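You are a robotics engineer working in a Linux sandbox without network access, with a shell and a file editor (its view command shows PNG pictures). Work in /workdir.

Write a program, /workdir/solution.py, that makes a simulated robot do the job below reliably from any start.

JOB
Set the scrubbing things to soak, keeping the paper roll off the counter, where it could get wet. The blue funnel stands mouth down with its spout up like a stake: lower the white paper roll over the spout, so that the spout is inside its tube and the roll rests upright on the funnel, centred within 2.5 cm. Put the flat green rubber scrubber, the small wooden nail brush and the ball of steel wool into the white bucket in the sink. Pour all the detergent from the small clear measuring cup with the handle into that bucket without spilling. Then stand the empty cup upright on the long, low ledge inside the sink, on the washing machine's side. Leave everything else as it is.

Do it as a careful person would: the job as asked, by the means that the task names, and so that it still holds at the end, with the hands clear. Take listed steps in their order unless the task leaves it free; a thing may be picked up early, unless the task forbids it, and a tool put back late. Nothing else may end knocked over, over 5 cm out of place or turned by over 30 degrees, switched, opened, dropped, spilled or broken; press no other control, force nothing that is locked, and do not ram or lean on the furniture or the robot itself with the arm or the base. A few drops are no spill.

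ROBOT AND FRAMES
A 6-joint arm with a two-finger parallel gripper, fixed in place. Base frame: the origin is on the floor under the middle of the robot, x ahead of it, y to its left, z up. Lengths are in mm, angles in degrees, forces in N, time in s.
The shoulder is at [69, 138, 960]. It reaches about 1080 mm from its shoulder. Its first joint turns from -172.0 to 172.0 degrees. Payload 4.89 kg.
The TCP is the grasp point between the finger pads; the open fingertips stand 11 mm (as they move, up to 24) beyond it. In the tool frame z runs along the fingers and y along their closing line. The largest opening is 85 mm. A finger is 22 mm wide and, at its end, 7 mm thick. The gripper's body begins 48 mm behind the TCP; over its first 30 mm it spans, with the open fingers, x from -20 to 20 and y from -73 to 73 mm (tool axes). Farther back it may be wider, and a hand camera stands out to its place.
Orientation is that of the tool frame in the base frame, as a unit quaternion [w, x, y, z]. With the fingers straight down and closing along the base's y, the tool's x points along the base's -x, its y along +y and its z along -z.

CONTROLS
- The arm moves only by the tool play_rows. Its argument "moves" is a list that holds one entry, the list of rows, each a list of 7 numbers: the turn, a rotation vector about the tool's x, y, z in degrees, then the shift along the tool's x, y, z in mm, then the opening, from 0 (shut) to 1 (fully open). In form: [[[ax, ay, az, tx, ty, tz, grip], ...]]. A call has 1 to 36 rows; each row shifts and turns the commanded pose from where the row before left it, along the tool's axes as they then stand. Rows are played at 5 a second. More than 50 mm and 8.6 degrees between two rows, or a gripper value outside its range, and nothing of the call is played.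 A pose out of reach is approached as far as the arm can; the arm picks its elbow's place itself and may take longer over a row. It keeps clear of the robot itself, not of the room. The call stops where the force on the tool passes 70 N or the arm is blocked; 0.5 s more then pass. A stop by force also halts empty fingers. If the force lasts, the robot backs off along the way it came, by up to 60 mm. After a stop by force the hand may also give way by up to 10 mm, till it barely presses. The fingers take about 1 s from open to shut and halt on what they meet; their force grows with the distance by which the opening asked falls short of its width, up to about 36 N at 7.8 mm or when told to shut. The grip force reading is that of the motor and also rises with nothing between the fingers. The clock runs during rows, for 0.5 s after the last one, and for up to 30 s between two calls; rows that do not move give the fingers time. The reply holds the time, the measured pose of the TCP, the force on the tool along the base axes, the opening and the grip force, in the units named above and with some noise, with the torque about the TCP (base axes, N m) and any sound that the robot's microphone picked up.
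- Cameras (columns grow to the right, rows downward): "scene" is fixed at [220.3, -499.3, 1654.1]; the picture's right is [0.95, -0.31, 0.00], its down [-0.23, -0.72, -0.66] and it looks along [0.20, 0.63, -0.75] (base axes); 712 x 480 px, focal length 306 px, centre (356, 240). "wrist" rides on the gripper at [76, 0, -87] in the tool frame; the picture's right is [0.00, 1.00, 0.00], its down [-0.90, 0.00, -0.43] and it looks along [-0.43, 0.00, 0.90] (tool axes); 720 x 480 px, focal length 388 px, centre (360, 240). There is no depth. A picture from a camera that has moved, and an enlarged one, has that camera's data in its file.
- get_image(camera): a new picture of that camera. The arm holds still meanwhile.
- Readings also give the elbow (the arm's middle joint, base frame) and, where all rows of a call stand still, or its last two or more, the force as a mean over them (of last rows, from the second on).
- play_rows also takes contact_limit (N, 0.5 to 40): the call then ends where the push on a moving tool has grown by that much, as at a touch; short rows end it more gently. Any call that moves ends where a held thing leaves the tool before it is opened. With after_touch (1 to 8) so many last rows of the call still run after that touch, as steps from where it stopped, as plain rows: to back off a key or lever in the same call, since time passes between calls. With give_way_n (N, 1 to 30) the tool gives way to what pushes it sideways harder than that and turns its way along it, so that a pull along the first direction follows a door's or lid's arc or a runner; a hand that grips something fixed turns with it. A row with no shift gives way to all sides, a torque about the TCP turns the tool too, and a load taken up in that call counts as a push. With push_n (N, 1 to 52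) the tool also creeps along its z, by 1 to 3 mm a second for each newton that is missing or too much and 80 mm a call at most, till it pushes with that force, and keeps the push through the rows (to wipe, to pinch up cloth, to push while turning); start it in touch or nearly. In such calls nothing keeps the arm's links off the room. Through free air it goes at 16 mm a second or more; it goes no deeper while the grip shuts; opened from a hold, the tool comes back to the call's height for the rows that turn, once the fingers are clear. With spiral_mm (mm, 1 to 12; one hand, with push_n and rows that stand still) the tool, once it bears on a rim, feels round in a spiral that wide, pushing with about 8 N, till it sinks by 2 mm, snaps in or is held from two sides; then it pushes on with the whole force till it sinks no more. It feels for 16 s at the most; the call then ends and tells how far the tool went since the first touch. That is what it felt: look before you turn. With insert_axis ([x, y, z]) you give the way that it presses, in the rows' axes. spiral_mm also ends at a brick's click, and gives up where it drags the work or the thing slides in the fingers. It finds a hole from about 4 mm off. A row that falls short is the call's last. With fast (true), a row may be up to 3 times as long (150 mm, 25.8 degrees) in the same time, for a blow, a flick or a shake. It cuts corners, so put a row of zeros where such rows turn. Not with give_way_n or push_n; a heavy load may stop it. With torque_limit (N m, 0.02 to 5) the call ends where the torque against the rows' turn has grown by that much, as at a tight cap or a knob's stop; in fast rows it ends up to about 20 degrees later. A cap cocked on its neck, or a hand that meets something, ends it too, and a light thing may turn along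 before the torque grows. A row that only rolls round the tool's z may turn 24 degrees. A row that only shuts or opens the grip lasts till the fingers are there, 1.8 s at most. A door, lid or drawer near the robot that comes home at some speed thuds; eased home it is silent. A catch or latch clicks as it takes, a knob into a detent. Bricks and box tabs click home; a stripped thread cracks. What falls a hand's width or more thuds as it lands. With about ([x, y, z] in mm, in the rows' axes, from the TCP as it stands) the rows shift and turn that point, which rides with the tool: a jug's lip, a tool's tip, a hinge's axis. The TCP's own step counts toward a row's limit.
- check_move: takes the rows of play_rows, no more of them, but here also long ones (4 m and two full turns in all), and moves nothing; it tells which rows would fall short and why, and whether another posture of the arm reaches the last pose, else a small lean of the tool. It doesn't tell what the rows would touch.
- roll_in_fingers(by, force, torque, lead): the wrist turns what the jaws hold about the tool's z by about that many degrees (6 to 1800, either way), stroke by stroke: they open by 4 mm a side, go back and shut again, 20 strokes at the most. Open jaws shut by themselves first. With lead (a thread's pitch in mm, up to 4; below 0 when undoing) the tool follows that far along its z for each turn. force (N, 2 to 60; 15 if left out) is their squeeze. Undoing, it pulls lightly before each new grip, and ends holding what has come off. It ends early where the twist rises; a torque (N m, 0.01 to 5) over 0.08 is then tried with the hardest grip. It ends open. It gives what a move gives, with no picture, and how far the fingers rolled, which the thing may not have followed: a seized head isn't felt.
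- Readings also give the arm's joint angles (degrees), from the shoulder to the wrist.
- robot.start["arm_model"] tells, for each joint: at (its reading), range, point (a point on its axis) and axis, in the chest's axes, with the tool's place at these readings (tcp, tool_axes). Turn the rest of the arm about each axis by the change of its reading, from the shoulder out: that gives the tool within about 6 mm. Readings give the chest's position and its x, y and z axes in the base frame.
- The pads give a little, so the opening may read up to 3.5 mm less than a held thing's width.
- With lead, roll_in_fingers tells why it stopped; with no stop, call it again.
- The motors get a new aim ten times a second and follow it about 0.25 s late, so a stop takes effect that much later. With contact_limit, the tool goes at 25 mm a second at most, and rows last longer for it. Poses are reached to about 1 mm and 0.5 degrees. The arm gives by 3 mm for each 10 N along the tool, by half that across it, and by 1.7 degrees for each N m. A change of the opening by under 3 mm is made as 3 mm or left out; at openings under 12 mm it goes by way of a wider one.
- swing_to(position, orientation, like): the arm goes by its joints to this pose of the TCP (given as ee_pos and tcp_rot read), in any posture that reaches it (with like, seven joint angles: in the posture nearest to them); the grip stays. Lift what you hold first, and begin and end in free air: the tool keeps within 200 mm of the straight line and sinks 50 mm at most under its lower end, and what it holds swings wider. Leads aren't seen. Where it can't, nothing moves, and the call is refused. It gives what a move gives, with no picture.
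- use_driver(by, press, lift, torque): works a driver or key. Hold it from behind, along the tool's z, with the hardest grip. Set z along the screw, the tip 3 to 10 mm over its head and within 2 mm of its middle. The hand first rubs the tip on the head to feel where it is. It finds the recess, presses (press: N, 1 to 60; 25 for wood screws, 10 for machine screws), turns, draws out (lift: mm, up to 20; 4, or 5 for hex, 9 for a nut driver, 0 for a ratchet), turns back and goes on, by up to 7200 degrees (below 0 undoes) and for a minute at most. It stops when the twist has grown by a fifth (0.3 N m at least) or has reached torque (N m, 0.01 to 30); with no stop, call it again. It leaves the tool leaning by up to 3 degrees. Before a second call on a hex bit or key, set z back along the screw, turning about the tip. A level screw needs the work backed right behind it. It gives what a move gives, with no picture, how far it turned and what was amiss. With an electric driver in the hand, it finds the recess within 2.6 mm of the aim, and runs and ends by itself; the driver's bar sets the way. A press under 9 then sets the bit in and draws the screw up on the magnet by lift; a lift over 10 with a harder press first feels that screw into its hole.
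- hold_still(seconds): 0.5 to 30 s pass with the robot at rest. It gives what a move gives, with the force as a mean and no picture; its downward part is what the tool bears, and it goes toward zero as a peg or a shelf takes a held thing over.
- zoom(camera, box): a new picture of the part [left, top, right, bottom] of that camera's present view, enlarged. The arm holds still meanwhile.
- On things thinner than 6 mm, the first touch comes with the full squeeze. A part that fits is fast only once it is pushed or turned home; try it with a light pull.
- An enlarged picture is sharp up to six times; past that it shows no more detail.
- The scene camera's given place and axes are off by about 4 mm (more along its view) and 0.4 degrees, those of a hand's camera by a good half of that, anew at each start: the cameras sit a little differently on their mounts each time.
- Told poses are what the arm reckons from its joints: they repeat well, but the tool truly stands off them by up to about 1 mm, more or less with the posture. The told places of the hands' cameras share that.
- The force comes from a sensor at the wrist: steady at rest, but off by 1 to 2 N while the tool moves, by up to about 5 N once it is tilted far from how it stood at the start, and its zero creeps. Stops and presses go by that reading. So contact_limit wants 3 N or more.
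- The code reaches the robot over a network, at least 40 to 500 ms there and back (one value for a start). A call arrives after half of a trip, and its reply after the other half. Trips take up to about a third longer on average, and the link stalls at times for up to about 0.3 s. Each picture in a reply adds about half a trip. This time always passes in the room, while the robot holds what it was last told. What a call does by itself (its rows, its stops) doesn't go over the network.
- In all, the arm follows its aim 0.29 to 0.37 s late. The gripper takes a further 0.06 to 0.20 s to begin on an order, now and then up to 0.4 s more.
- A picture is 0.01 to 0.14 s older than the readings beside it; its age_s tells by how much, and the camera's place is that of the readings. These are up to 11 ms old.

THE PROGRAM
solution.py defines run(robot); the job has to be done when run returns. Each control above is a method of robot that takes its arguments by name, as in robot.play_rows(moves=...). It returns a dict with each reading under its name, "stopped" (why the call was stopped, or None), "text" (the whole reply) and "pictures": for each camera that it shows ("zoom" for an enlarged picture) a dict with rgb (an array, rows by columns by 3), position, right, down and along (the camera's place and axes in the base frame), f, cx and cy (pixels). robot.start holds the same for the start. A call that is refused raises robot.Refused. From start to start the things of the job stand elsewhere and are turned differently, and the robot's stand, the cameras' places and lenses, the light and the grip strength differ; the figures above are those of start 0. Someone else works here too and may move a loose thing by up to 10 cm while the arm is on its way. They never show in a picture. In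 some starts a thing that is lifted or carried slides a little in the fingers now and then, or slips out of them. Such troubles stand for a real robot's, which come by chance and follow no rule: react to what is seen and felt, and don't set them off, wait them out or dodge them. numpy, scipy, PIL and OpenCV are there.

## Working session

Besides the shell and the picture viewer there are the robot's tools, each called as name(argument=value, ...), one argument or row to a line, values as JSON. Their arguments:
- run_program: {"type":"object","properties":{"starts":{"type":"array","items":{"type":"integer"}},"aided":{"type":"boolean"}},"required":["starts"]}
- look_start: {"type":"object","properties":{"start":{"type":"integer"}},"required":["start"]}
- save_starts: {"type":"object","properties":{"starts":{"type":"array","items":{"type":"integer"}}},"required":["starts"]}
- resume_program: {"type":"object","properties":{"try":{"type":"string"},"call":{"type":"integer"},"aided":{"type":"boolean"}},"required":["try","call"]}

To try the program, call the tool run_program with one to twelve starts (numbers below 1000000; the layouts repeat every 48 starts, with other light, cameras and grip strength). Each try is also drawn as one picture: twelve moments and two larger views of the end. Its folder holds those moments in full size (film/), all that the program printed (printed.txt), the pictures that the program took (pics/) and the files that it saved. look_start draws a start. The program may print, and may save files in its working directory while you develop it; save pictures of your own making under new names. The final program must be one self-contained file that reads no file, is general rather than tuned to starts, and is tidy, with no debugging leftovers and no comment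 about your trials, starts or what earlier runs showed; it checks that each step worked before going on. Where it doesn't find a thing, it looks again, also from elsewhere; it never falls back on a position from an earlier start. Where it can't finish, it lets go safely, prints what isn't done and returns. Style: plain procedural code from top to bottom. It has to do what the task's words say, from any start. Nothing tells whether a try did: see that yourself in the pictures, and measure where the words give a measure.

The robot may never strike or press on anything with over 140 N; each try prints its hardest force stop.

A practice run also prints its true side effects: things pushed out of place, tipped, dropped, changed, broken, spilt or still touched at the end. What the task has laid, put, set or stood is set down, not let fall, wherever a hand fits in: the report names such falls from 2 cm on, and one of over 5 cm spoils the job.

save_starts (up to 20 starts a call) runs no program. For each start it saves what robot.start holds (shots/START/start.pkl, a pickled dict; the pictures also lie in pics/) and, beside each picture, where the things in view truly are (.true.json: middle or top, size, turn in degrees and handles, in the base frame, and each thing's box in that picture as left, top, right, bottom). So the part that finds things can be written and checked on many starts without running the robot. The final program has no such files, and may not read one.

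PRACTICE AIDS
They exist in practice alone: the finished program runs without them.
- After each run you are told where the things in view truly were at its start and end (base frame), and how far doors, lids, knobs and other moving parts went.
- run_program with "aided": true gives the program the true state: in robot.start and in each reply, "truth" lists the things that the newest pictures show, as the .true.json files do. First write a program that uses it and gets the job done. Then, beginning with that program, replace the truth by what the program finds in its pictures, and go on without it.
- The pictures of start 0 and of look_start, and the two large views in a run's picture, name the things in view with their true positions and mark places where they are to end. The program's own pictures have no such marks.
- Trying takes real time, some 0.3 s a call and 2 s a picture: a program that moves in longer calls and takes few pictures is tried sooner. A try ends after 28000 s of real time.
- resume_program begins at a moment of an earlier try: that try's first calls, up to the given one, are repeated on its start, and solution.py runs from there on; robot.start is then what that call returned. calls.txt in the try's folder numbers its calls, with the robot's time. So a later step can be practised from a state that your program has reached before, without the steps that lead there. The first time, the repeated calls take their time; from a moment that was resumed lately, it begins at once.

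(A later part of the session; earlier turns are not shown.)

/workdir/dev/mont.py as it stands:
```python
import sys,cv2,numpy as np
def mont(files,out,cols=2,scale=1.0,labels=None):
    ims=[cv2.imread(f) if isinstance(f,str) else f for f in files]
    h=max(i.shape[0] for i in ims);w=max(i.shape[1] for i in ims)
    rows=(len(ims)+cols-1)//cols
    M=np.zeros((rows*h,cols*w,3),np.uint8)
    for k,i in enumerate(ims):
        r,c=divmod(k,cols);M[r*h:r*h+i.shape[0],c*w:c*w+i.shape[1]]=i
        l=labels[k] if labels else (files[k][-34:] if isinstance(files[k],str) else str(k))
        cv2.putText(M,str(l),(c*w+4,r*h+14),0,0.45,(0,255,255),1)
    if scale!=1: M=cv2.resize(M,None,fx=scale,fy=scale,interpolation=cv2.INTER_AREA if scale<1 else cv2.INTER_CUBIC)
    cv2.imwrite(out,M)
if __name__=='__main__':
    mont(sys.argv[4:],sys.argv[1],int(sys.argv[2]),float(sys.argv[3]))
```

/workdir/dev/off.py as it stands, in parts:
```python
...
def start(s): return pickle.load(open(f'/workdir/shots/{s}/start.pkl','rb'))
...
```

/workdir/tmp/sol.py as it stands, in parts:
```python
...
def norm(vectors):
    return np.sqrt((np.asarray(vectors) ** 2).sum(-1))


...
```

```bash
cd /workdir; cat src/50_see.py src/60_find.py
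```

```text
# ---------------------------------------------------------------- seeing

SINK_SCORE = 0.5                           # how well the rim must show for the sink to count as found


def camera(picture, name):
    """A picture with its colour cast taken out and its camera's pose in the sink's frame."""
    pose = shift(picture["position"])
    pose[:3, :3] = Rotation.from_matrix(np.array([picture[k] for k in ("right", "down", "along")]).T).as_matrix()
    rgb = picture["rgb"].astype(np.float32)
    sample = rgb[::4, ::4].reshape(-1, 3) + 1
    greyish = sample[(sample.min(1) > 40) & (sample.max(1) < 250) & (sample.max(1) < 1.45 * sample.min(1))]
    if len(greyish) > 200:
        rgb /= np.median(greyish / greyish.mean(1, keepdims=True), 0)
    return SimpleNamespace(pose=inverse(S.sink) @ pose @ S.lens[name], on_wrist=name == "wrist", rgb=rgb,
                           light=np.log(rgb.mean(2) + 15), f=picture["f"], centre=np.array([picture["cx"], picture["cy"]]))


def slopes(camera_pose, points):
    """Where points appear for a focal length of one: right and down from the camera's axis."""
    local = moved(inverse(camera_pose), points)
    return local[..., :2] / np.maximum(local[..., 2:], 1e-3)


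def project(cam, points):
    return cam.centre + cam.f * slopes(cam.pose, points)


def behind_fingers(slope):
    return (slope[..., 1] > 0.11) & (abs(slope[..., 0]) > 0.3)


def in_view(cam, points):
    pixels = project(cam, points)
    inside = ((pixels > 2) & (pixels < np.array(cam.rgb.shape[1::-1]) - 2)).all(-1)
    return inside & ~(cam.on_wrist & behind_fingers(slopes(cam.pose, points)))


def sample(image, pixels):
    return map_coordinates(image, [pixels[..., 1] - 0.5, pixels[..., 0] - 0.5], order=1, mode="nearest")


def snap(name="wrist"):
    return camera(S.robot.get_image(camera=name)["pictures"][name], name)


def top_view(cam, z, low, high, step):
    """The picture laid flat on the level z: colours, places, and which of them are in view."""
    xs, ys = np.arange(low[0], high[0], step), np.arange(low[1], high[1], step)
    points = np.stack(np.broadcast_arrays(xs[:, None], ys[None, :], z), -1)
    pixels = (project(cam, points) - 0.5).clip(-1e4, 1e4).astype(np.float32)
    pixels_per_step = step * cam.f / norm(points.mean((0, 1)) - place(cam.pose))
    smooth = cv2.GaussianBlur(cam.rgb, (0, 0), max(0.4 * pixels_per_step, 0.5))
    flat = cv2.remap(smooth, pixels[..., 0], pixels[..., 1], cv2.INTER_LINEAR, borderMode=cv2.BORDER_REPLICATE)
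    return flat, points, in_view(cam, points)


def edge_normals(cam, points, tangents, outward):
    """For points on edges: their pixels and the directions square to the edges in the picture."""
    pixels = project(cam, points)
    normals = (project(cam, points + 0.01 * tangents) - pixels)[:, ::-1] * [1, -1]
    normals *= np.where(((project(cam, points + 0.01 * outward) - pixels) * normals).sum(1) < 0, -1, 1)[:, None]
    return pixels, normals / np.maximum(norm(normals), 1e-12)[:, None]


def fit_edges(cam, image, model, spread, reaches, least_step, masked=True):
    """Fit a model to the steps of `image`. model(x) gives edge points, their tangents and the
    directions in which the image rises across them; x starts at zero and is expected within
    `spread`. Returns x and the share of the points in view that lie on such a step."""
    x = np.zeros(len(spread))
    for reach in reaches:                                    # mm to either side of the edge
        points, tangents, rising = model(x)
        pixels, normals = edge_normals(cam, points, tangents, rising)
        scale = cam.f / norm(points.mean(0) - place(cam.pose))
        blur = max(0.7, 0.1 * reach * scale)
        offsets = np.arange(-reach * scale, reach * scale + 0.1, blur / 3)
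        probes = pixels[:, None] + offsets[:, None] * normals[:, None]
        smooth = gaussian_filter(image, blur)
        rise = sample(smooth, probes + blur * normals[:, None]) - sample(smooth, probes - blur * normals[:, None])
        targets = probes[np.arange(len(points)), rise.argmax(1)]
        seen = in_view(cam, points) | (not masked)
        found = seen & (rise.max(1) > least_step)

        def misses(v):
            return ((project(cam, model(v)[0]) - targets) * normals).sum(1) / blur

        def residuals(v):                                    # stray edges count less the farther off they are
            miss = misses(v)[found]
            return np.r_[np.sign(miss) * np.sqrt(np.log1p(miss ** 2)), v / spread]

        x = least_squares(residuals, x, x_scale=spread).x
    return x, (found & (abs(misses(x)) < 2)).sum() / max(seen.sum(), 0.3 * len(seen))


def nudge(x):
    """The pose that shifts by x[0], x[1] and turns by x[2] about the vertical."""
    return shift(x[0], x[1], 0) @ turn(Z, x[2])


def placed(pose, points, *directions):
    return (moved(pose, points), *[d @ pose[:3, :3].T for d in directions])


def finger_edges():
    """The outline of the open finger pads as the wrist camera sees it, in the tool's frame."""
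    lines = [((9.8, 43.3, 9.7), (9.8, 48.4, 9.7), Z), ((6.8, 41.8, 9.7), (-5.8, 41.8, 9.7), -Y),
             ((-9.8, 42.1, 4.7), (-9.8, 42.1, -23.5), -Y), ((9.8, 49.9, 8.2), (9.8, 49.9, 3.7), Y),
             ((-9.8, 42.5, -26.5), (-9.8, 44.8, -26.5), -Z)]
    rows = [np.array([point, np.subtract(b, a), out]) * [1, side, 1]
            for a, b, out in lines for side in (1, -1) for point in np.linspace(a, b, 6)]
    return np.swapaxes(rows, 0, 1)


def calibrate(cam):
    """Correct the wrist camera's place on its mount by where the open fingers appear."""
    edges = placed(inverse(cam.pose) @ S.pose, *finger_edges())
    own = SimpleNamespace(**{**vars(cam), "pose": np.eye(4)})
    pixels, normals = edge_normals(own, *edges)
    offsets = np.stack(grid(np.arange(-7, 7.1, 0.4), np.arange(-7, 7.1, 0.4), np.arange(-9, 9.1, 1.5)), 1)
    pixels = project(own, edges[0] + offsets[:, None])
    rise = sample(cam.light, pixels + 1.5 * normals) - sample(cam.light, pixels - 1.5 * normals)
    rough = shift(offsets[rise.clip(-0.3, 0.5).sum(1).argmax()])

    def error(x):
        return rough @ shift(x[:3]) @ turn(X, x[3]) @ turn(Y, x[4]) @ turn(Z, x[5])

    x, share = fit_edges(own, cam.light, lambda x: placed(error(x), *edges), np.repeat([3, 0.12], 3), (1.2, 0.7), 0.08, False)
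    if share > 0.6:
        S.lens["wrist"], cam.pose = S.lens["wrist"] @ inverse(error(x)), cam.pose @ inverse(error(x))
    S.mount = inverse(S.pose) @ cam.pose


def sink_edges():
    """Edges of the sink's white rim: points, tangents and the directions toward the rim."""
    rows = []
    for x in np.linspace(-190, 330, 36):
        half, slope = 314 - 0.0004 * (x - SINK_MIDDLE[0]) ** 2, -0.0008 * (x - SINK_MIDDLE[0])
        rows += [[(x, SINK_MIDDLE[1] + s * half, 926), (1, s * slope, 0), -s * Y] for s in (1, -1) if x < 230 or s < 0]
    for y in np.linspace(0, 470, 24):
        rows += [[(-205.3 - 0.0095 * y, y, 926), Y, X], [(-165 - 0.0055 * y, y, 926), Y, -X], [(353, y, 926), Y, -X]]
    return np.swapaxes(np.array(rows, float), 0, 1)


def move_sink(correction, cams):
    """Take the sink to stand at `correction` in the frame used so far."""
    back = inverse(correction)
    S.sink, S.arm, S.pose = S.sink @ correction, back @ S.arm, back @ S.pose
    S.things = {name: back @ pose for name, pose in S.things.items()}
    for cam in cams:
        cam.pose = back @ cam.pose


def search_sink(cams):
    """Find the sink anywhere before the robot by the outline of its rim."""
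    step, field = 5.0, 0
    for cam in cams:
        flat, points, seen = top_view(cam, 926, place(S.arm)[:2] - 1400, place(S.arm)[:2] + 1400, step)
        slope = np.stack(np.gradient(gaussian_filter(np.log(flat.mean(2) + 15), 1.0)), -1)
        field = field + slope / (norm(slope)[..., None] + 0.03) * cv2.erode(seen.astype(np.uint8), np.ones((5, 5)))[..., None]
    best, edges = (-np.inf, None), sink_edges()
    for yaw in np.arange(-180, 180, 2.0):
        rim, _, inward = placed(turn(Z, yaw), *edges)
        middle = moved(turn(Z, yaw), [[620, -240, 0]])[0] + place(S.arm)
        corner = ((middle[:2] - points[0, 0, :2]) / step).astype(int) - 60
        cells = (rim[:, :2] / step).round().astype(int) + corner
        if cells.min() < 0 or cells.max() + 120 > len(points):
            continue
        score = sum(field[i:i + 120, j:j + 120] @ d[:2] for (i, j), d in zip(cells, inward))
        i, j = np.unravel_index(score.argmax(), score.shape)
        if score[i, j] > best[0]:
            best = score[i, j], nudge([*(points[0, 0, :2] + step * (corner + [i, j])), yaw])
    move_sink(best[1], cams)
    return best[0] / len(edges[0])


def sink_offset(cam):
    """Where a picture shows the sink in the frame used so far."""
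    edges = sink_edges()
    x, share = fit_edges(cam, cam.light, lambda x: placed(nudge(x), *edges), np.array([10, 10, 2.0]), (14, 7, 4), 0.03)
    return nudge(x * (share > 0.45))


def view_poses(points, eyes):
    """Tool poses that put the wrist camera at one of `eyes` and show `points`, the best first."""
    yaw, lean, sway = grid(np.arange(0, 360, 15), np.arange(-60, 21, 10), (-20, 0, 20))
    turns, eyes = hand(yaw, lean, sway), np.asarray(eyes, float)
    slope = slopes(shift(eyes[:, None] - place(turns @ S.mount)) @ turns @ S.mount, points)
    missed = 1 - ((abs(slope) < [0.85, 0.56]).all(-1) & ~behind_fingers(abs(slope) * [1.1, 0] + slope * [0, 1] + [0, 0.02])).mean(-1)
    poses = shift(eyes[:, None] - place(turns @ S.mount)) @ turns
    way = abs(joints(poses) - np.nan_to_num(joints(S.pose))).max(-1)
    cost = np.nan_to_num(10 * missed + way / 200 + 0.4 * np.arange(len(eyes))[:, None], nan=np.inf).ravel()
    order = np.argsort(cost)[:400]
    poses = poses.reshape(-1, 4, 4)[order]
    gap, crowded = crowding(poses, OPEN, spare=20)
    return poses[[i for i in np.argsort(cost[order] + crowded) if gap[i] > 15]]


def look_at(points, eyes):
    """Bring the wrist camera to where it shows `points` and take a picture."""
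    open_wide()
    for pose in view_poses(points, eyes)[:8]:
        paths = route(S.pose, pose, OPEN)
        if paths is not None:
            follow(paths, BRISK)
            return snap()
    raise NoWay("no place to look from")


def patch(low, high, z):
    return np.stack(grid(np.linspace(low[0], high[0], 5), np.linspace(low[1], high[1], 5), [z]), 1)


def get_bearings(robot):
    """Calibrate the wrist camera and find the sink."""
    start = robot.start
    S.robot, S.sink, S.lens = robot, np.eye(4), {"scene": np.eye(4), "wrist": np.eye(4)}
    S.opening, S.held, S.load, S.things, S.placed, S.poured = OPEN, None, None, {}, set(), False
    S.arm = shift(start["chest position"] + np.array(start["arm_model"]["point"][0]) @ np.array(start["chest axes"]))
    S.arm[:3, :3] = np.array(start["chest axes"]).T
    note(start)
    cams = [camera(start["pictures"][name], name) for name in ("scene", "wrist")]
    for _ in range(3):
        calibrate(cams[1])
        if search_sink(cams) > SINK_SCORE:
            S.things["unseen"] = shift(60, -150, COUNTER)
            return True
        glide(shift(40 * Z) @ S.pose @ turn(Z, 50))
        cams = [snap("scene"), snap("wrist")]
    return False
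# ---------------------------------------------------------------- finding the things

def rings(*sections):
    """Points on rounded oblongs (half length, half width, corner radius, height)."""
    return np.vstack([outline(*section)[0] for section in sections])


def discs(*sections):
    """Points on circles (radius, height)."""
    return rings(*[(radius, radius, radius, z) for radius, z in sections])


SCRUBBER_RIM = [(-46, -29), (-41, -33), (46, -33), (48, -28), (45, 0), (40, 14), (33, 24), (22, 30.5), (8, 33),
                (-6, 32), (-20, 26), (-32, 14), (-42, -1), (-47, -14), (-48, -21)]
HANDLE_KNOTS = [point + discs((radius, -4), (radius, 4)) for point, radius in zip(HANDLE_LINE, (7, 13, 15, 16, 15, 13, 7))]

# What marks each thing in a picture, as convex pieces in its own frame; the turn after which the
# mark repeats; and the score from which it counts as found.
MARKS = {"roll": ([discs((TUBE_RADIUS, ROLL_HEIGHT))], 1, 0.76),
         "funnel": ([discs((57.5, 0), (57, 5), (9, 68)), discs((8.5, 66), (6, FUNNEL_HEIGHT))], 1, 0.6),
         "scrubber": ([np.array([(x, y, z) for x, y in SCRUBBER_RIM for z in (3, 11)], float)], 360, 0.6),
         "brush": ([rings((47.5, 18, 12, 17), (47.5, 18, 12, 29), (43, 14, 10, 34))], 180, 0.62),
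         "tipped brush": ([rings((48, 18, 8, 5), (48, 18, 8, 31))], 180, 0.62),
         "wool": ([discs((25, 2), (35, 12), (35, 23), (25, 33))], 1, 0.48),
         "cup": ([rings((32.4, 19, 18, 18))], 180, 0.65),
         "bucket": ([np.vstack(pair) for pair in zip(HANDLE_KNOTS, HANDLE_KNOTS[1:])], 360, 0.45)}


def ramp(values, low, high):
    return np.clip((values - low) / (high - low), 0, 1)


def likeness(name, flat):
    """How much each place of a top view, with a place to each mm, looks like the thing's mark."""
    red, green, blue = np.log(flat + 8).transpose(2, 0, 1)
    light = np.log(flat.mean(2) + 15)

    def blurred(image, mm):
        return cv2.GaussianBlur(image, (0, 0), mm)

    if name == "roll":                                       # the dark tube
        return ramp(cv2.dilate(blurred(light, 3), np.ones((60, 60))) - light, 0.35, 1.1)
    if name == "wool":                                       # a rougher grain than what is around
        grain = np.log(blurred(abs(blurred(light, 0.6) - blurred(light, 2)), 2) + 0.003)
        return ramp(grain - blurred(grain, 40), 0.1, 0.7)
    if name == "scrubber":                                   # yellowish green
        return ramp(green - blue, 0.2, 0.5) * ramp(green - red, 0.1, 0.3) * ramp(red - blue, -0.15, 0.05)
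    if name == "bucket":                                     # the bluish green handle
        return ramp(green - red, 0.2, 0.5) * ramp(green - blue, 0.05, 0.2) * ramp(blue - red, 0, 0.15)
    if name == "tipped brush":                               # wood, and the rough bristles next to it
        wood = likeness("brush", flat)
        return np.maximum(wood, likeness("wool", flat) * ramp(blurred(wood, 14), 0.02, 0.08))
    if name == "brush":                                      # wood
        return ramp(red - blue, 0.25, 0.6) * ramp(red - green, 0.08, 0.2)
    return ramp(blue - red, 0.28, 0.52) * ramp(blue - green, 0.1, 0.3)  # the funnel; the detergent in the cup


def silhouette(cam, pieces, pose, z, step, half):
    """The pieces at `pose` as the camera shows them on the level z, in a square about the pose."""
    mask, eye = np.zeros((2 * half + 1,) * 2, np.uint8), place(cam.pose)
    for piece in pieces:
        points = moved(pose, piece)
        flat = eye[:2] + (points[:, :2] - eye[:2]) * (eye[2] - z) / np.maximum(eye[2] - points[:, 2:], 20)
        cells = ((flat - place(pose)[:2]) / step + half)[:, ::-1]
        cv2.fillConvexPoly(mask, cv2.convexHull((16 * cells).round().astype(np.int32)), 1, shift=4)
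    return mask


def could_rest(points):
    """Whether there is a surface at these points, with nothing fixed right above it."""
    return (room_distance(points - 3 * Z, SLABS) < 3) & (room_distance(points + 22 * Z, SLABS) > 13)


def match(cam, name, pose, reach, step, yaws, resting=False):
    """The pose within `reach` of `pose`, turned by one of `yaws`, at which the thing's mark stands
    out best, and a score for how well it does (1 at most)."""
    pieces = MARKS[name][0]
    points = np.vstack(pieces)
    z, cells = pose[2, 3] + np.average(points[:, 2], weights=norm(points[:, :2]) ** 2), int(reach / step)
    half = int((norm(points[:, :2]).max() + np.ptp(points[:, 2]) + 16) / step)
    span = step * (cells + half) + (step - 1) / 2
    flat, _, seen = top_view(cam, z, place(pose)[:2] - span, place(pose)[:2] + span + 0.5, 1.0)
    evidence, seen = (cv2.resize(image.astype(np.float32), None, fx=1 / step, fy=1 / step, interpolation=cv2.INTER_AREA)
                      for image in (likeness(name, flat) * seen, seen))
    offsets = step * np.stack(grid(*[np.arange(-cells, cells + 1)] * 2, [0]), 1)
    allowed = could_rest(place(pose) + offsets) if resting else True
    best = pose, 0.0
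    for yaw in yaws:
        inside = silhouette(cam, pieces, pose @ turn(Z, yaw), z, step, half)
        if name == "cup" and step < 4:                       # the detergent shows only through the mouth
            inside &= silhouette(cam, [rings((*CUP_MOUTH, 20, CUP_HEIGHT))], pose @ turn(Z, yaw), z, step, half)
        around = (cv2.distanceTransform(1 - inside, cv2.DIST_L2, 5) < 12 / step) - inside
        means = [cv2.matchTemplate(evidence, part, cv2.TM_CCORR)
                 / np.maximum(cv2.matchTemplate(seen, part, cv2.TM_CCORR), max(0.75 * part.sum(), 400 / step ** 2))
                 for part in (inside.astype(np.float32), around.astype(np.float32))]
        score = (means[0] - means[1]).ravel() * allowed
        if score.max() > best[1]:
            best = shift(offsets[score.argmax()]) @ pose @ turn(Z, yaw), score.max()
    return best


def spot(cam, name, pose, reach, resting=False):
    """Search a picture for a thing within `reach` of `pose`, on its level, from coarse to fine."""
    period = MARKS[name][1]
    rough, hint = match(cam, name, pose, reach, 4, np.arange(0, period, 15), resting)
    if hint < 0.05:
        return rough, 0.0
    pose, _ = match(cam, name, rough, 30, 2, np.arange(0, period, 6))
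    pose, score = match(cam, name, pose, 6, 1, np.arange(-8, 9) if period > 1 else [0])
    return pose, score * (0.8 if resting and not could_rest(place(pose)[None])[0] else 1)


def keep(name, pose):
    """Note a thing's pose; of two that look alike, the one nearer to what was known."""
    flipped = MARKS[name][1] == 180 and pose[:3, 0] @ S.things.get(name, pose)[:3, 0] < 0
    S.things[name] = pose @ turn(Z, 180.0 * flipped)
    if name == "roll":
        S.things.pop("unseen", None)


def notice(cam, name):
    """Search a picture for a thing on every surface on which it could lie. True if it is there."""
    if name == "bucket":
        found = [spot(cam, name, shift(*SINK_MIDDLE, 0), 200)]
    else:
        levels = (COUNTER,) if name in ("roll", "funnel") else (COUNTER, SINK_RIM, LEDGE, SINK_FLOOR)
        found = [spot(cam, name, shift(*SINK_MIDDLE, level), 460, True) for level in levels]
    if name == "brush":
        found += [spot(cam, "tipped brush", pose, 20, True) for pose, score in found if 0.25 < score < 0.7]
    if name == "roll" and "funnel" in S.things:
        found.append(spot(cam, name, shift(*place(S.things["funnel"])[:2], SEAT), 30))

    def belief(pose, score):                                 # likelier where it was, less likely down in the sink
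        stayed = name in S.things and norm(place(pose) - place(S.things[name])) < 6
        return score + 0.15 * stayed - 0.08 * (0 < pose[2, 3] < COUNTER)

    best = max(found, key=lambda pair: belief(*pair))
    if belief(*best) > MARKS[name][2]:
        keep(name, best[0])
    return belief(*best) > MARKS[name][2]


def notice_changes(cam, besides):
    """Note the other things that a picture shows to have been moved. True if there are any."""
    changed = False
    for name in S.things.keys() & {"funnel", "scrubber", "brush", "wool", "cup"} - S.placed - {besides}:
        if in_view(cam, moved(S.things[name], np.vstack(MARKS[name][0]))).mean() > 0.9:
            pose, score = spot(cam, name, S.things[name], 120, True)
            if score > MARKS[name][2] + 0.05 and norm(place(pose) - place(S.things[name])) > 12:
                keep(name, pose)
                changed = True
    return changed


def look_down_on(point):
    """A wrist picture of the place around a point, from as nearly above it as the arm can get."""
    x, y, z = point
    inward = np.r_[SINK_MIDDLE - [x + 120, y], 0] / max(norm(SINK_MIDDLE - [x + 120, y]), 150)
    eyes = [(x, y, max(z, SINK_RIM) + height) + aside * inward for aside in (0, 45, 100, 170) for height in (250, 320)]
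    return look_at(patch((x - 85, y - 85), (x + 85, y + 85), z), eyes)


def look_into_bucket():
    x, y, _ = place(S.things.get("bucket", shift(*SINK_MIDDLE, 0)))
    return look_at(patch((x - 190, y - 200), (x + 190, y + 200), BUCKET_RIM),
                   [(x + aside, y, z) for z in (1350, 1300) for aside in (-20, -100)])


def find(name):
    """Look for a thing where it was last seen, and then over all the counter and the sink."""
    top = SLABS[name][-1][4] * Z if name in SLABS else 100 * Z
    points = list(np.stack(grid((-130, 70, 260), (-150, 50, 300, 610), [COUNTER]), 1))
    last = [place(S.things[name])] if name in S.things and name != "bucket" else []
    points.sort(key=lambda point: norm(point - (last + [place(S.pose)])[0]))
    for point in [None] * (name == "bucket") + last + points:
        with suppress(NoWay):
            cam = look_into_bucket() if point is None else look_down_on(point + top)
            notice_changes(cam, name)
            if notice(cam, name):
                return
    raise Trouble("the %s is nowhere to be seen" % name)


def has_moved(name):
    """Whether the scene camera shows a thing far from its known place; it is then noted there."""
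    pose, score = spot(snap("scene"), name, S.things[name], 120)
    away = score > MARKS[name][2] + 0.1 and norm(place(pose) - place(S.things[name])) > 22
    if away:
        keep(name, pose)
    return away


def survey():
    """Look over both sides of the sink and into it, to place it exactly and to see what is where."""
    views = {("roll", "funnel"): lambda: look_at(patch((-240, -215), (370, -20), SINK_RIM), [
                 (x, y, z) for z in (1450, 1400) for x, y in ((0, -60), (-80, -40), (-150, 0))]),
             ("bucket",): look_into_bucket,
             ("scrubber", "brush", "wool", "cup"): lambda: look_at(patch((-240, 450), (370, 685), SINK_RIM), [
                 (x, y, z) for z in (1380, 1320) for x, y in ((40, 520), (-40, 480), (-120, 440))])}
    for names, view in views.items():
        with suppress(NoWay):
            cam = view()
            calibrate(cam)
            move_sink(sink_offset(cam), [cam])
            for name in names:
                notice(cam, name)
    scene = snap("scene")
    S.lens["scene"] = S.lens["scene"] @ inverse(scene.pose) @ inverse(sink_offset(scene)) @ scene.pose
    for name in [name for names in views for name in names if name not in S.things]:
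        find(name)
```

```bash
cd /workdir; cat src/70_handle.py src/80_steps.py
```

```text
# ---------------------------------------------------------------- taking and setting down

HEMMED_IN = 9.0                            # the cost of a grasp from which the brush is drawn out first


def body_balls(name):
    """Small balls on the surface of a thing, in its own frame."""
    balls = [np.c_[outline(half_x - 2, half_y - 2, radius - 2, z, 12)[0], np.full(12, 2.0)]
             for half_x, half_y, radius, bottom, top in SLABS[name]
             for z in np.linspace(bottom + 2, top - 2, int((top - bottom) / 50) + 2)]
    return np.vstack(balls)


def load_for(name, grip):
    """The balls of a thing in the frame of a tool that holds it at `grip`."""
    balls = body_balls(name)
    return np.c_[moved(inverse(grip), balls[:, :3]), balls[:, 3]]


def rate(ways, opening, load=None, without=(), bias=0.0, least=0.0, enough=40):
    """The cost of each way; infinite where it is blocked, or where enough better ones are known."""
    bias, cost = bias + np.zeros(len(ways)), np.full(len(ways), np.inf)
    usable = np.flatnonzero(unbroken(ways))
    gap, crowded = crowding(ways[usable, -1], opening, load, without)
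    usable = usable[gap >= least][np.argsort((crowded + bias[usable])[gap >= least])]
    for first in range(0, len(usable), 60):
        part = usable[first:first + 60]
        gap, crowded = crowding(ways[part], opening, load, without)
        cost[part] = np.where(gap.min(1) >= least, crowded.max(1) + bias[part], np.inf)
        if np.isfinite(cost).sum() >= enough:
            break
    return cost


def cheapest(cost, count):
    return [i for i in np.argsort(cost)[:count] if np.isfinite(cost[i])]


def go_to_best(ways, cost, pace=BRISK):
    """Travel to the beginning of the best way that can be got to, and return its index."""
    for i in cheapest(cost, 12):
        with suppress(NoWay):
            travel(ways[i, 0], pace)
            return i
    raise NoWay("no clear way")


def lowest_tip(poses, opening):
    """The lowest corner of the fingertips."""
    corners = np.stack(grid((-11, 11), np.outer((-1, 1), (opening / 2, opening / 2 + 7)).ravel(), [tip_reach(opening)]), 1)
    points = moved(poses, corners)
    return points[np.arange(len(poses)), points[..., 2].argmin(1)]


def roll_grips():
    """Pinches of the roll's wall with one finger in the tube, in the roll's frame."""
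    lean, side = grid((0, 12, -12, 24, -24, 35, -35, 45, -45, 55, -55), (1, -1))
    turns, slant, depth = hand(90, lean), np.radians(abs(lean)) + 1e-6, 28 - 0.27 * abs(lean)
    behind, ahead = depth * np.tan(slant), np.minimum(22 * np.cos(slant), depth / np.tan(slant))
    inner = np.sqrt(TUBE_RADIUS ** 2 - (behind + ahead) ** 2 / 4)
    corner = lowest_tip(turns, 39.0)
    middle = corner[:, 0] + np.sign(corner[:, 0] - moved(turns, [[0, 0, tip_reach(39.0)]])[:, 0, 0]) * (behind - ahead) / 2
    grips = shift(-middle, side * (ROLL_RADIUS + inner) / 2, ROLL_HEIGHT - depth - corner[:, 2]) @ turns
    return SimpleNamespace(grips=grips, opening=ROLL_RADIUS + inner - 11, bias=(lean / 22) ** 2,
                           spins=np.arange(0, 360, 15), widths=(22, 46))


def flat_grips(name):
    """Grips across a low thing with the fingertips just above what it lies on."""
    half_x, half_y = SLABS[name][0][:2]
    ends = (0, -0.4 * half_x, 0.4 * half_x) if name == "brush" else (0,)
    lean, sway, along, across, play = grid(np.arange(-48, 49, 12), (0, -15, 15, -28, 28) if name == "brush" else (0,), ends,
                                           (0, -4, 4, -8, 8), (12, 24))
    opening, turns = np.minimum(2 * half_y + play, OPEN), hand(90, lean, sway)
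    pads = moved(turns, [[0, 0, tip_reach(2 * half_y) - 10]])[:, 0]
    low = np.minimum(lowest_tip(turns, SQUEEZED[name])[:, 2], lowest_tip(turns, min(2 * half_y + 24, OPEN))[:, 2])
    grips = shift(along - pads[:, 0], across - pads[:, 1], 2.5 - low) @ turns
    bias = (lean / 30) ** 2 + (sway / 12) ** 2 + abs(along) / 12 + abs(across) / 6
    return SimpleNamespace(grips=grips, opening=opening, bias=bias, spins=np.arange(0, 360, 15 if name == "wool" else 180),
                           widths=(0.6 * SQUEEZED[name], 2 * half_y + 10))


def cup_width(closing):
    """The width of the cup's mouth along directions in its own frame."""
    return 2 * CUP_MOUTH[1] + 2 * (CUP_MOUTH[0] - CUP_MOUTH[1]) * abs(closing[..., 0])


def cup_grips():
    """Grips across the upper part of the cup, best over its width, with the camera above."""
    lean, depth, yaw = grid(np.arange(0, 71, 10), (20, 34), np.arange(0, 180, 15))
    turns = hand(yaw, -lean)
    pads = moved(turns, [[0, 0, 8]])[:, 0]
    grips = shift(-pads + np.c_[0 * depth, 0 * depth, CUP_HEIGHT - depth]) @ turns
    bias = ((lean - 40) / 30) ** 2 + 0.5 * (depth < 30) + 3 * abs(turns[:, 0, 1])
    return SimpleNamespace(grips=grips, opening=np.minimum(cup_width(turns[:, :3, 1]) + 17, OPEN), bias=bias,
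                           spins=np.array([0, 180]), widths=(30, 78))


def plan_grasp(name, choice, later=None):
    """Ways onto a thing, their costs, and the grip and opening of each. `later` gives the cost
    of what is to be done with a grip."""
    poses = (S.things[name] @ turn(Z, choice.spins) @ choice.grips[:, None]).reshape(-1, 4, 4)
    index = np.repeat(np.arange(len(choice.grips)), len(choice.spins))
    ways, cost = ways_in(poses, -poses[:, :3, 2], 70), np.full(len(poses), np.inf)
    for opening in np.unique(choice.opening.round()):
        part = choice.opening.round()[index] == opening
        cost[part] = rate(ways[part], opening, None, ("roll",) * (name == "roll"), choice.bias[index][part], -0.5, 100)
    if later is not None:
        first, total = cost.reshape(len(choice.grips), -1).min(1), np.full(len(choice.grips), np.inf)
        for i in cheapest(first, 40):
            if first[i] < np.min(first + total) - 1:
                total[i] = later(choice.grips[i])
        cost += total[index]
    return ways, cost, choice.grips[index], choice.opening[index]


def draw_out(name):
    """Press the shut fingertips on a thing that is too hemmed in to grip, and draw it into the open."""
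    pose, (half_x, half_y, radius, _, top) = S.things[name], SLABS[name][0]
    moves = 60 * (pose @ turn(Z, [40, -40, 140, -140]))[:, :3, 0]          # mostly lengthwise, or it would roll over
    rim = moved(pose, outline(half_x, half_y, radius, top)[0])
    room = [room_distance((rim + move * [[[0.5]], [[1]]]).reshape(-1, 3), (name,)).mean() for move in moves]
    move = moves[np.argmax(room * could_rest(place(pose) + moves))]
    yaw, lean = grid(np.arange(0, 360, 15), np.arange(-30, 31, 10))
    turns = hand(yaw, lean)
    poses = shift(place(pose) + (top + 4) * Z - moved(turns, [[0, 0, tip_reach(0)]])[:, 0]) @ turns
    ways = shift([70 * Z, 35 * Z, 0 * Z, move, move + 70 * Z]) @ poses[:, None]
    way = ways[go_to_best(ways, rate(ways, 0.0, None, (name,), (lean / 20) ** 2, 2))]
    set_opening(0)
    glide(shift(15 * Z) @ way[2])
    if feel(shift(-15 * Z) @ way[2], step=2.0):
        play(between(S.pose, shift(move) @ S.pose, np.arange(1, 21) / 20), push_n=5)
    glide(shift(70 * Z) @ S.pose)


def take(name, choice, later=None):
    """Bring the hand before a thing until a look from there shows it in place; grip it and lift it."""
    for _ in range(6):
        ways, cost, grips, openings = plan_grasp(name, choice, later)
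        if name == "brush" and cost.min() > HEMMED_IN:
            draw_out(name)
            find(name)
            continue
        i = go_to_best(ways, cost)
        aimed, cam = S.things[name], snap()
        others_moved = notice_changes(cam, name)
        if not notice(cam, name):
            find(name)
            continue
        change = S.things[name] @ inverse(aimed)
        if not others_moved and norm(place(S.things[name]) - place(aimed)) < 5 and abs(heading(change[:3, 0])) < 7:
            break
    else:
        raise Trouble("the hand cannot be set on the %s" % name)
    way = change @ ways[i]
    set_opening(openings[i])
    glide(way[1], GENTLE)
    if feel(way[-1]) and norm(place(S.pose) - place(way[-1])) > 5:
        raise Trouble("the fingers met something on their way to the %s" % name)
    if not choice.widths[0] < set_opening(0) < choice.widths[1]:
        raise Trouble("the %s is not between the fingers" % name)
    S.held, S.grip, S.load, S.taken_at = name, grips[i], load_for(name, grips[i]), way[-1]
    del S.things[name]
    back_off(100 if name == "roll" else 60, GENTLE)


def let_go():
    """Open the fingers just clear of the held thing, and note where it is."""
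    name, S.held, S.load = S.held, None, None
    S.things[name] = S.pose @ inverse(S.grip)
    set_opening(2 * SLABS[name][0][1] + 9 if name == "wool" else S.width + (22 if name == "roll" else 13))


def set_down(way):
    """Go down a way and on until the held thing touches. Returns how far above the way's end it did."""
    direction = (place(way[-1]) - place(way[0])) / norm(place(way[-1]) - place(way[0]))
    glide(shift(-50 * direction) @ way[-1])
    if not feel(shift(30 * direction) @ way[-1], step=2.0):
        glide(way[0])
        raise Trouble("the %s found nothing to rest on" % S.held)
    return S.pose[2, 3] - way[-1, 2, 3]


def put_back():
    """Set the held thing down where it was taken from."""
    way = ways_in(S.taken_at[None], Z, 100 if S.held == "roll" else 60)[0]
    travel(way[0], CAREFUL)
    set_down(way)
    let_go()
    glide(S.pose @ shift(0, 0, -70), GENTLE)


def go_over(name, plan, pace):
    """Carry the held thing to the beginning of its best way onto or into another, and return that way."""
    for _ in range(3):
        ways, cost = plan(S.grip)
        way = ways[go_to_best(ways, cost, pace)]
        if not has_moved(name):
            return way
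    raise Trouble("the %s keeps moving" % name)


# ---------------------------------------------------------------- the steps of the job

def funnel_ways(grip):
    """Ways that lower the roll over the spout, and their costs."""
    poses = shift(*place(S.things["funnel"])[:2], SEAT) @ turn(Z, np.arange(0, 360, 10)) @ grip
    ways = ways_in(poses, Z, COUNTER + FUNNEL_HEIGHT + 26 - SEAT)
    return ways, rate(ways, 60.0, None, ("funnel", "roll"), least=2)


def roll_is_seated():
    """Whether the roll was last seen at the height of its seat, over the funnel's spout."""
    return all(name in S.things for name in ("roll", "funnel")) and S.things["roll"][2, 3] > SEAT - 20


def stand_roll():
    if not roll_is_seated():
        find("funnel")
    find("roll")
    take("roll", roll_grips(), lambda grip: funnel_ways(grip)[1].min())
    way = go_over("funnel", funnel_ways, CAREFUL)
    if not feel(shift(-25 * Z) @ way[-1], step=3.0) or S.pose[2, 3] - way[-1, 2, 3] > 35:
        glide(way[0], GENTLE)
        raise Trouble("the roll did not go down onto the funnel")
    log("roll touch", S.pose[2, 3] - way[-1, 2, 3])
    let_go()
    glide(S.pose @ shift(0, 0, -70), GENTLE)
    open_wide()
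    if not notice(snap(), "roll"):
        find("roll")
    log("roll off", place(S.things["roll"]) - place(S.things["funnel"]))
    if not roll_is_seated() or norm(place(S.things["roll"] - S.things["funnel"])[:2]) > 24:
        raise Trouble("the roll does not stand upright on the funnel")
    S.things["berth"] = S.things["roll"]
    S.placed |= {"roll", "funnel"}


def bucket_ways(grip):
    """Ways that bring the held thing to the floor of the bucket, and their costs."""
    u, v, yaw, lean, sway = grid((-70, -35, 0, 35, 70), (-35, 0, 35), np.arange(0, 360, 30), (-24, -12, 0, 12, 24), (-12, 0, 12))
    turns = hand(yaw, lean, sway)
    load, tips = moved(turns, S.load[:, :3]), lowest_tip(turns, S.width)
    spots = moved(S.things["bucket"], np.c_[u, v, 0 * u])
    height = BUCKET_FLOOR + 4 - np.minimum(load[..., 2].min(1) - 2, tips[:, 2])
    poses = shift(np.c_[spots[:, :2] - load.mean(1)[:, :2], height]) @ turns
    directions = Z - poses[:, :3, 2]
    ways = ways_in(poses, directions / norm(directions)[:, None], 350, 8)
    bias = (tilt(turns @ inverse(grip)) / 20) ** 2 + (S.held != "wool") * (3 - norm(np.c_[u, v]) / 26)
    soaking = S.placed & {"scrubber", "brush", "wool"}
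    for name in soaking:
        bias += 12 * np.maximum(1 - norm(spots[:, :2] - place(S.things[name])[:2]) / 90, 0)
    return ways, rate(ways, 2 * SLABS[S.held][0][1] + 10, S.load, soaking, bias, least=2)


def in_bucket(pose):
    x, y, z = place(inverse(S.things["bucket"]) @ pose)
    return z < BUCKET_RIM - 100 and rounded(x, y, 140, 103, 50) < 0


def soak(name):
    find(name)
    if not in_bucket(S.things[name]):
        take(name, flat_grips(name))
        way = go_over("bucket", bucket_ways, BRISK)
        height = set_down(way)
        log(name, "touch", height)
        let_go()
        glide(way[0])
        cam = look_into_bucket()
        notice(cam, "bucket")
        pose, score = spot(cam, name, shift(*place(S.things[name])[:2], BUCKET_FLOOR), 60)
        log(name, "in bucket", score, place(pose) - place(S.things[name]))
        if score < 0.25 or not in_bucket(pose):
            raise Trouble("the %s cannot be seen in the bucket" % name)
        keep(name, pose)
    S.placed.add(name)


def pouring_ways(grip):
    """Ways that tip the cup about the closing line over the bucket, and their costs."""
    yaw, side, height, v = grid(np.arange(0, 360, 15), (1, -1), (910, 950, 990, 1030, 1070), (-25, 0, 25))
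    axis = grip[:3, 1]
    forward = np.cross(axis, Z)
    lips = side[:, None] * forward * cup_width(forward) / 2 + CUP_HEIGHT * Z
    spots = moved(S.things["bucket"], np.c_[0 * v, v, height])
    ways = (shift(spots) @ turn(Z, yaw))[:, None] @ turn(axis, side[:, None] * np.linspace(0, POUR_ANGLE, 7)) @ (shift(-lips) @ grip)[:, None]
    away = (grip[:3, 2] @ forward) * side > -0.05              # the stream must not run toward the hand
    bias = (height - 910) / 60 + abs(v) / 50
    return ways[away], rate(ways[away], cup_width(axis), load_for("cup", grip), ("cup",), bias[away], 5, 15)


def ledge_ways(grip):
    """Ways that lower the cup upright onto the ledge, and their costs."""
    x, y, yaw = grid((0, -40, 40), (2, 8, 14), np.arange(0, 360, 15))
    ways = ways_in(shift(x, y, LEDGE + 4) @ turn(Z, yaw) @ grip, Z, 130, 6)
    overhang = np.maximum(y + np.hypot(*(CUP_FOOT * np.c_[np.sin(np.radians(yaw)), np.cos(np.radians(yaw))]).T) - 33, 0)
    opening = min(cup_width(grip[:3, 1]) + 13, OPEN)
    return ways, rate(ways, opening, load_for("cup", grip), ("cup",), overhang / 3 + abs(x) / 60 + y / 14, 2, 15)


def pour():
    find("cup")
    take("cup", cup_grips(), lambda grip: pouring_ways(grip)[1].min() + ledge_ways(grip)[1].min())
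    way = go_over("bucket", pouring_ways, CAREFUL)
    path = np.concatenate([leg(a, b)[:-1] for a, b in zip(way, way[1:])] + [way[-1:]])
    for seconds in (3, 8):
        try:
            follow([path], POURING)
            pause(seconds)
        finally:
            reached = norm((path - S.pose)[:, :3, 2]).argmin()
            follow([path[max(reached, 1)::-1]], GENTLE)
        score = spot(snap(), "cup", S.pose @ inverse(S.grip), 8)[1]
        log("cup left", score)
        if score < 0.4:
            S.poured = True
            return
    raise Trouble("there is still detergent in the cup")


def stand_cup():
    if S.held != "cup":
        raise Trouble("the emptied cup is not in the hand")
    ways, cost = ledge_ways(S.grip)
    way = ways[go_to_best(ways, cost, CAREFUL)]
    height = set_down(way)
    log("cup touch", height)
    if height > 30:
        glide(way[0])
        raise Trouble("the cup met something above the ledge")
    let_go()
    back_off(130, GENTLE)
    log("cup picture", look_down_on(place(S.things["cup"]) + CUP_HEIGHT * Z).f)


def free_hand():
    """After trouble: put back what is held, or else open the fingers and back away."""
    if S.held:
        back_off(30, GENTLE)
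        put_back()
    else:
        set_opening(max(S.opening, S.width + 12))
        back_off(60, GENTLE)


def attempt(step, *arguments):
    """Do a step, starting it afresh after trouble. True if it worked."""
    for _ in range(4):
        try:
            step(*arguments)
            return True
        except (Trouble, S.robot.Refused) as trouble:
            print("trouble:", trouble)
        if not (S.held and S.poured):
            with suppress(Trouble, S.robot.Refused):
                free_hand()
    return False


def run(robot):
    steps = {"look the sink over": (survey,),
             "stand the roll on the funnel": (stand_roll,),
             "put the scrubber into the bucket": (soak, "scrubber"),
             "put the nail brush into the bucket": (soak, "brush"),
             "put the steel wool into the bucket": (soak, "wool"),
             "pour the detergent into the bucket": (pour,),
             "stand the cup on the ledge": (stand_cup,)}
    if not get_bearings(robot):
        print("not done: anything, for the sink cannot be seen")
        return
    for text, step in steps.items():
        if not attempt(*step):
            print("not done:", text)
    with suppress(Trouble):
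        if S.held:
            put_back()
        travel(shift(-60, 280, 1250) @ hand(90))
```

```bash
cd /workdir; cat runs/022_start11/printed.txt; ls runs/022_start11 runs/022_start11/film runs/022_start11/pics; cat runs/022_start11/calls.txt | cut -c1-150 | sed -n 25,75p; cat dev/t21.py dev/off.py
```

```text
  . roll touch 8.0
  . roll off [ 8 -4 55]
  . scrubber touch 23.0
  . scrubber in bucket 0.94 [  8  -6 -47]
  . brush touch -4.0
  . brush in bucket 0.86 [  2   0 -20]
  . wool touch 30.0
  . wool in bucket 0.49 [ -6  -8 -50]
  . cup left 0.0
  . cup touch -3.0
  . cup picture 388.0
runs/022_start11:
calls.txt
film
film.png
pics
printed.txt
solution.py

runs/022_start11/film:
00_0s.png
01_26s.png
02_56s.png
03_74s.png
04_96s.png
05_115s.png
06_150s.png
07_167s.png
08_200s.png
09_230s.png
10_288s.png
11_325s.png

runs/022_start11/pics:
000_scene.json
000_scene.png
000_wrist.json
000_wrist.png
002_wrist.json
002_wrist.png
005_wrist.json
005_wrist.png
008_wrist.json
008_wrist.png
009_scene.json
009_scene.png
011_wrist.json
011_wrist.png
016_wrist.json
016_wrist.png
019_wrist.json
019_wrist.png
028_scene.json
028_scene.png
036_wrist.json
036_wrist.png
039_wrist.json
039_wrist.png
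041_wrist.json
041_wrist.png
051_scene.json
051_scene.png
061_wrist.json
061_wrist.png
064_wrist.json
064_wrist.png
067_wrist.json
067_wrist.png
076_scene.json
076_scene.png
086_wrist.json
086_wrist.png
088_wrist.json
088_wrist.png
091_wrist.json
091_wrist.png
099_scene.json
099_scene.png
108_wrist.json
108_wrist.png
111_wrist.json
111_wrist.png
113_wrist.json
113_wrist.png
121_scene.json
121_scene.png
127_wrist.json
127_wrist.png
139_wrist.json
139_wrist.png
25 78.8 s play_rows
26 80.0 s play_rows
27 80.1 s get_image
28 87.7 s play_rows
29 87.8 s get_image
30 92.5 s play_rows
31 92.5 s get_image
32 95.9 s play_rows
33 97.6 s play_rows
34 100.9 s play_rows
35 102.8 s play_rows
36 105.3 s play_rows
37 114.8 s play_rows
38 114.8 s get_image
39 119.7 s play_rows
40 125.9 s play_rows
41 127.1 s hold_still
42 128.2 s play_rows
43 131.9 s play_rows
44 133.2 s play_rows
45 136.6 s play_rows
46 136.6 s get_image
47 141.7 s play_rows
48 141.8 s get_image
49 150.2 s play_rows
50 150.3 s get_image
51 153.1 s play_rows
52 154.8 s play_rows
53 158.1 s play_rows
54 159.4 s play_rows
55 161.9 s play_rows
56 166.6 s play_rows
57 166.6 s get_image
58 171.2 s play_rows
59 177.8 s play_rows
60 179.0 s hold_still
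61 180.3 s play_rows
62 184.2 s play_rows
63 185.6 s play_rows
64 188.2 s play_rows
65 188.3 s get_image
66 192.7 s play_rows
67 192.8 s get_image
68 200.4 s play_rows
69 200.5 s get_image
70 203.3 s play_rows
71 205.0 s play_rows
72 208.5 s play_rows
73 210.6 s play_rows
74 213.1 s play_rows
75 218.1 s play_rows
from views import *
for s in (11,20,1):
    setup(s); S.placed=set()
    ways,cost,grips,op=plan_grasp('scrubber',flat_grips('scrubber')); g=grips[cost.argmin()]; del S.things['scrubber']
    S.held='scrubber';S.grip=g;S.load=load_for('scrubber',g);S.width=60
    ways,cost=bucket_ways(g); w=ways[cost.argmin()]; B=inverse(S.things['bucket'])
    print(s,'thing',place(B@w[-1]@inverse(g)),'tilt',tilt(w[-1]@inverse(g)).round(),'tcp',place(B@w[-1]),'z',(B@w[-1])[:3,2]*100)
    for up in (0,23):
        P=shift(up*(place(w[0])-place(w[-1]))/350)@w[-1]
        c,r,_=robot_balls(P[None],60,S.load); gp=room_distance(c[0])-r
        print('  ',up,[(int(k),int(gp[k]),moved(B,c[0,k:k+1])[0].round().astype(int).tolist(),int(r[k])) for k in np.argsort(gp) if c[0,k,2]>650][:3])
acc={}
for z in (627,660):
  acc=[]
  for s in RUNS:
    v=views(s); setup(s); cam=cam_of(v['C']); c=SimpleNamespace(**vars(cam)); c.pose=inverse(S.things['bucket'])@cam.pose
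    flat,_,seen=top_view(c,z,(-200,-160),(200,160),0.6); acc.append(flat/np.median(flat)*140)
  im=bgr(np.mean(acc,0).transpose(1,0,2)[::-1])
  for v in range(-200,200,20): im[::4,int((v+200)/.6)]=(0,255,255) if v%100==0 else (255,150,150)
  for v in range(-140,160,20): im[int((v+160)/.6),::4]=(0,255,255) if v%100==0 else (255,150,150)
  if z==627: ims=[im]
fs=sorted(glob.glob('../runs/022_start11/pics/*_wrist.png'))
mont(ims+[cv2.imread(fs[9])],'../tmp/m.png',2,1)
import sys,glob,types,json,pickle,os,time
sys.path.insert(0,'/workdir/dev')
import numpy as np, cv2
from mont import mont
np.set_printoptions(suppress=True,precision=1,linewidth=160)
def source(): return ''.join(open(f).read() for f in sorted(glob.glob('/workdir/src/[0-9]*.py')))
open('/workdir/tmp/sol.py','w').write(source()); sys.path.insert(0,'/workdir/tmp')
from sol import *
import sol
NAMES={'kitchen roll':'roll','funnel':'funnel','silicone scrubber':'scrubber','bucket':'bucket','nail brush':'brush','steel scourer':'wool','measuring cup':'cup'}
def truth(s):
    d={}
    for c in ('scene','wrist'):
        for t in json.load(open(f'/workdir/shots/{s}/pics/000_{c}.true.json'))['things']: d[t['name']]=t
    return d
def start(s): return pickle.load(open(f'/workdir/shots/{s}/start.pkl','rb'))
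def true_sink(s):
    l=truth(s)['sink ledge']; return shift(*l['top'][:2],0)@turn(Z,l['yaw']+90)
def true_things(s):
    K=true_sink(s);out={}
    for n,t in truth(s).items():
        if n in NAMES:
            P=inverse(K)@shift(*t['centre'][:2],0 if n=='bucket' else t['foot_top_z'][0])@turn(Z,t['yaw'])
            if n=='funnel': P=P@shift(-10,0,0)
            if n=='silicone scrubber': P=shift(278,494,928)@turn(Z,156)
            out[NAMES[n]]=P
    return out
def setup(s):
    S.sink=true_sink(s); S.arm=inverse(S.sink)@shift(60,0,960); S.things=true_things(s)
```

```bash
cd /workdir; cp solution.py tmp/full_022.py; cat > solution.py <<'E'
import numpy as np
from scipy.spatial.transform import Rotation
def run(robot):
    print(robot.start["text"][:900])
    r=robot.hold_still(seconds=1); print(r["force"],r["wrist_torque"],r["ee_pos"])
    robot.get_image(camera="wrist"); robot.zoom(camera="scene",box=[200,100,560,340])
    w,x,y,z=r["tcp_rot"]; R=Rotation.from_quat([x,y,z,w]).as_matrix()
    d=R.T@np.array([0,0,-1.0]); d=d+[0,0,1]; d/=np.linalg.norm(d)
    for k in range(6):
        r=robot.play_rows(moves=[[[0,0,0,*(d*2),0]]*2+[[0]*7]*3]); print(np.round(r["force"],1),np.round(r["wrist_torque"],2),r["ee_pos"],r["stopped"])
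E
```

```text
(no output)
```

resume_program(
  try="022_start11",
  call=40,
)

```text
start 11: the program ran to its end; ended at 138 s after 9 calls; force stops 0; side effects: bucket is still touched; scrubber is still touched; picture: runs/023_start11/film.png
truly, at the start (base frame, mm): kitchen roll middle [171.0, -564.0, 1029.0], turned 129.0 degrees; funnel middle [443.0, -788.0, 976.0], turned -103.0 degrees; silicone scrubber middle [904.0, -347.0, 935.0], turned -135.0 degrees; bucket middle [559.0, -329.0, 751.0], turned -46.0 degrees; nail brush middle [653.0, 91.0, 931.0], turned 57.0 degrees; steel scourer middle [699.0, -11.0, 931.0], turned 177.0 degrees; measuring cup middle [866.0, -122.0, 957.0], turned -178.0 degrees; sink ledge top [348.0, -501.0, 828.0], turned -135.0 degrees
truly, at the end (base frame, mm): kitchen roll middle [448.0, -782.0, 1086.0], turned -111.0 degrees; funnel middle [445.0, -787.0, 976.0], turned -103.0 degrees; silicone scrubber middle [513.0, -292.0, 671.0], turned 39.0 degrees; bucket middle [560.0, -330.0, 752.0], turned -46.0 degrees; nail brush middle [653.0, 91.0, 931.0], turned 57.0 degrees; steel scourer middle [699.0, -11.0, 931.0], turned 177.0 degrees; measuring cup middle [866.0, -122.0, 957.0], turned -178.0 degrees; sink ledge top [348.0, -501.0, 828.0], turned -135.0 degrees; tall plastic cup middle [433.0, -478.0, 695.0], turned -135.0 degrees; bucket handle middle [654.0, -429.0, 886.0], turned to -0.0 degrees (shut 0.0, open 164.0); hand soap bottle middle [450.0, -617.0, 894.0], turned -131.0 degrees; swivel spout middle [708.0, -443.0, 1019.0], turned to 35.5 degrees (shut -35.0, open 60.0); castile soap bottle middle [528.0, -646.0, 897.0], turned -135.0 degrees; cold tap handle middle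 [744.0, -496.0, 969.0], turned to 0.0 degrees (shut 0.0, open 80.0); hot tap handle middle [823.0, -416.0, 969.0], turned to 0.0 degrees (shut 0.0, open 80.0); hand soap pump middle [452.0, -614.0, 976.0], slid to -0.0 (shut 0.0, open 9.0)
truly, parts that move: hand soap pump slides from 0 (shut) to 9 (open) mm: -0 at the start, -0 to -0 on the way, -0 at the end; castile soap pump slides from 0 (shut) to 9 (open) mm: -0 at the start, -0 to -0 on the way, -0 at the end; swivel spout turns from -35 (shut) to 60 (open) degrees: 35.5 at the start, 35.5 to 35.5 on the way, 35.5 at the end; cold tap handle turns from 0 (shut) to 80 (open) degrees: 0 at the start, 0 to 0 on the way, 0 at the end; bucket handle turns from 0 (shut) to 164 (open) degrees: -0 at the start, -0 to -0 on the way, -0 at the end; hot tap handle turns from 0 (shut) to 80 (open) degrees: 0 at the start, 0 to 0 on the way, 0 at the end; soil level dial turns from 0 (shut) to 114 (open) degrees: 76 at the start, 76 to 76 on the way, 76 at the end; left sink cabinet door turns from 0 (shut) to 86 (open) degrees: 0 at the start, 0 to 0 on the way, 0 at the end
time_s: 125.9
ee_pos: [521.8, -279.6, 697.3]
tcp_rot: [-0.138, 0.597, 0.79, -0.022]
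force: [0.1, 0.5, -1.2]
wrist_torque: [-0.04, -0.01, 0.01]
gripper_width: 60.7
grasp_force: 23.6
joint angles: [-43.6, 40.7, 0.0, 105.5, 130.7, 94.2, 31.1]
elbow: [265.0, -186.1, 1282.0]
joints allow a turn about the tool's z of: [140.0, -200.0]
the forearm leant on something, up to 80 N
chest position: [0.2, -0.1, 960.2]
chest axes: [[1.0, 0.0, -0.0001], [0.0, 1.0, 0.0], [0.0001, 0.0, 1.0]]
hardest press of base, trunk or arm so far: 79 N
stops so far: 1
stopped in row 25: the arm was blocked (forearm on something outside); the commanded pose is now the measured one
[-0.1, 0.5, -0.9] [-0.05, -0.03, 0.0] [521.7, -279.5, 697.0]
[-0.3  0.3 -0.7] [-0.02 -0.04  0.  ] [521.4, -279.2, 693.2] None
[-0.4  0.7 -0.4] [-0.07 -0.08  0.01] [520.8, -278.6, 689.0] None
[-0.3  0.9 -0.4] [-0.12 -0.05  0.01] [520.6, -279.7, 686.3] None
[-0.7  1.2 -0.8] [-0.14 -0.09  0.01] [521.7, -281.6, 686.5] None
[-0.6  0.6 -0.9] [-0.06 -0.07  0.  ] [523.6, -284.6, 686.7] stopped in row 5: the arm was blocked (forearm on something outside); the commanded pose is now the measured one
[-0.6  0.7 -0.6] [-0.06 -0.1  -0.01] [524.8, -286.1, 686.5] None
```

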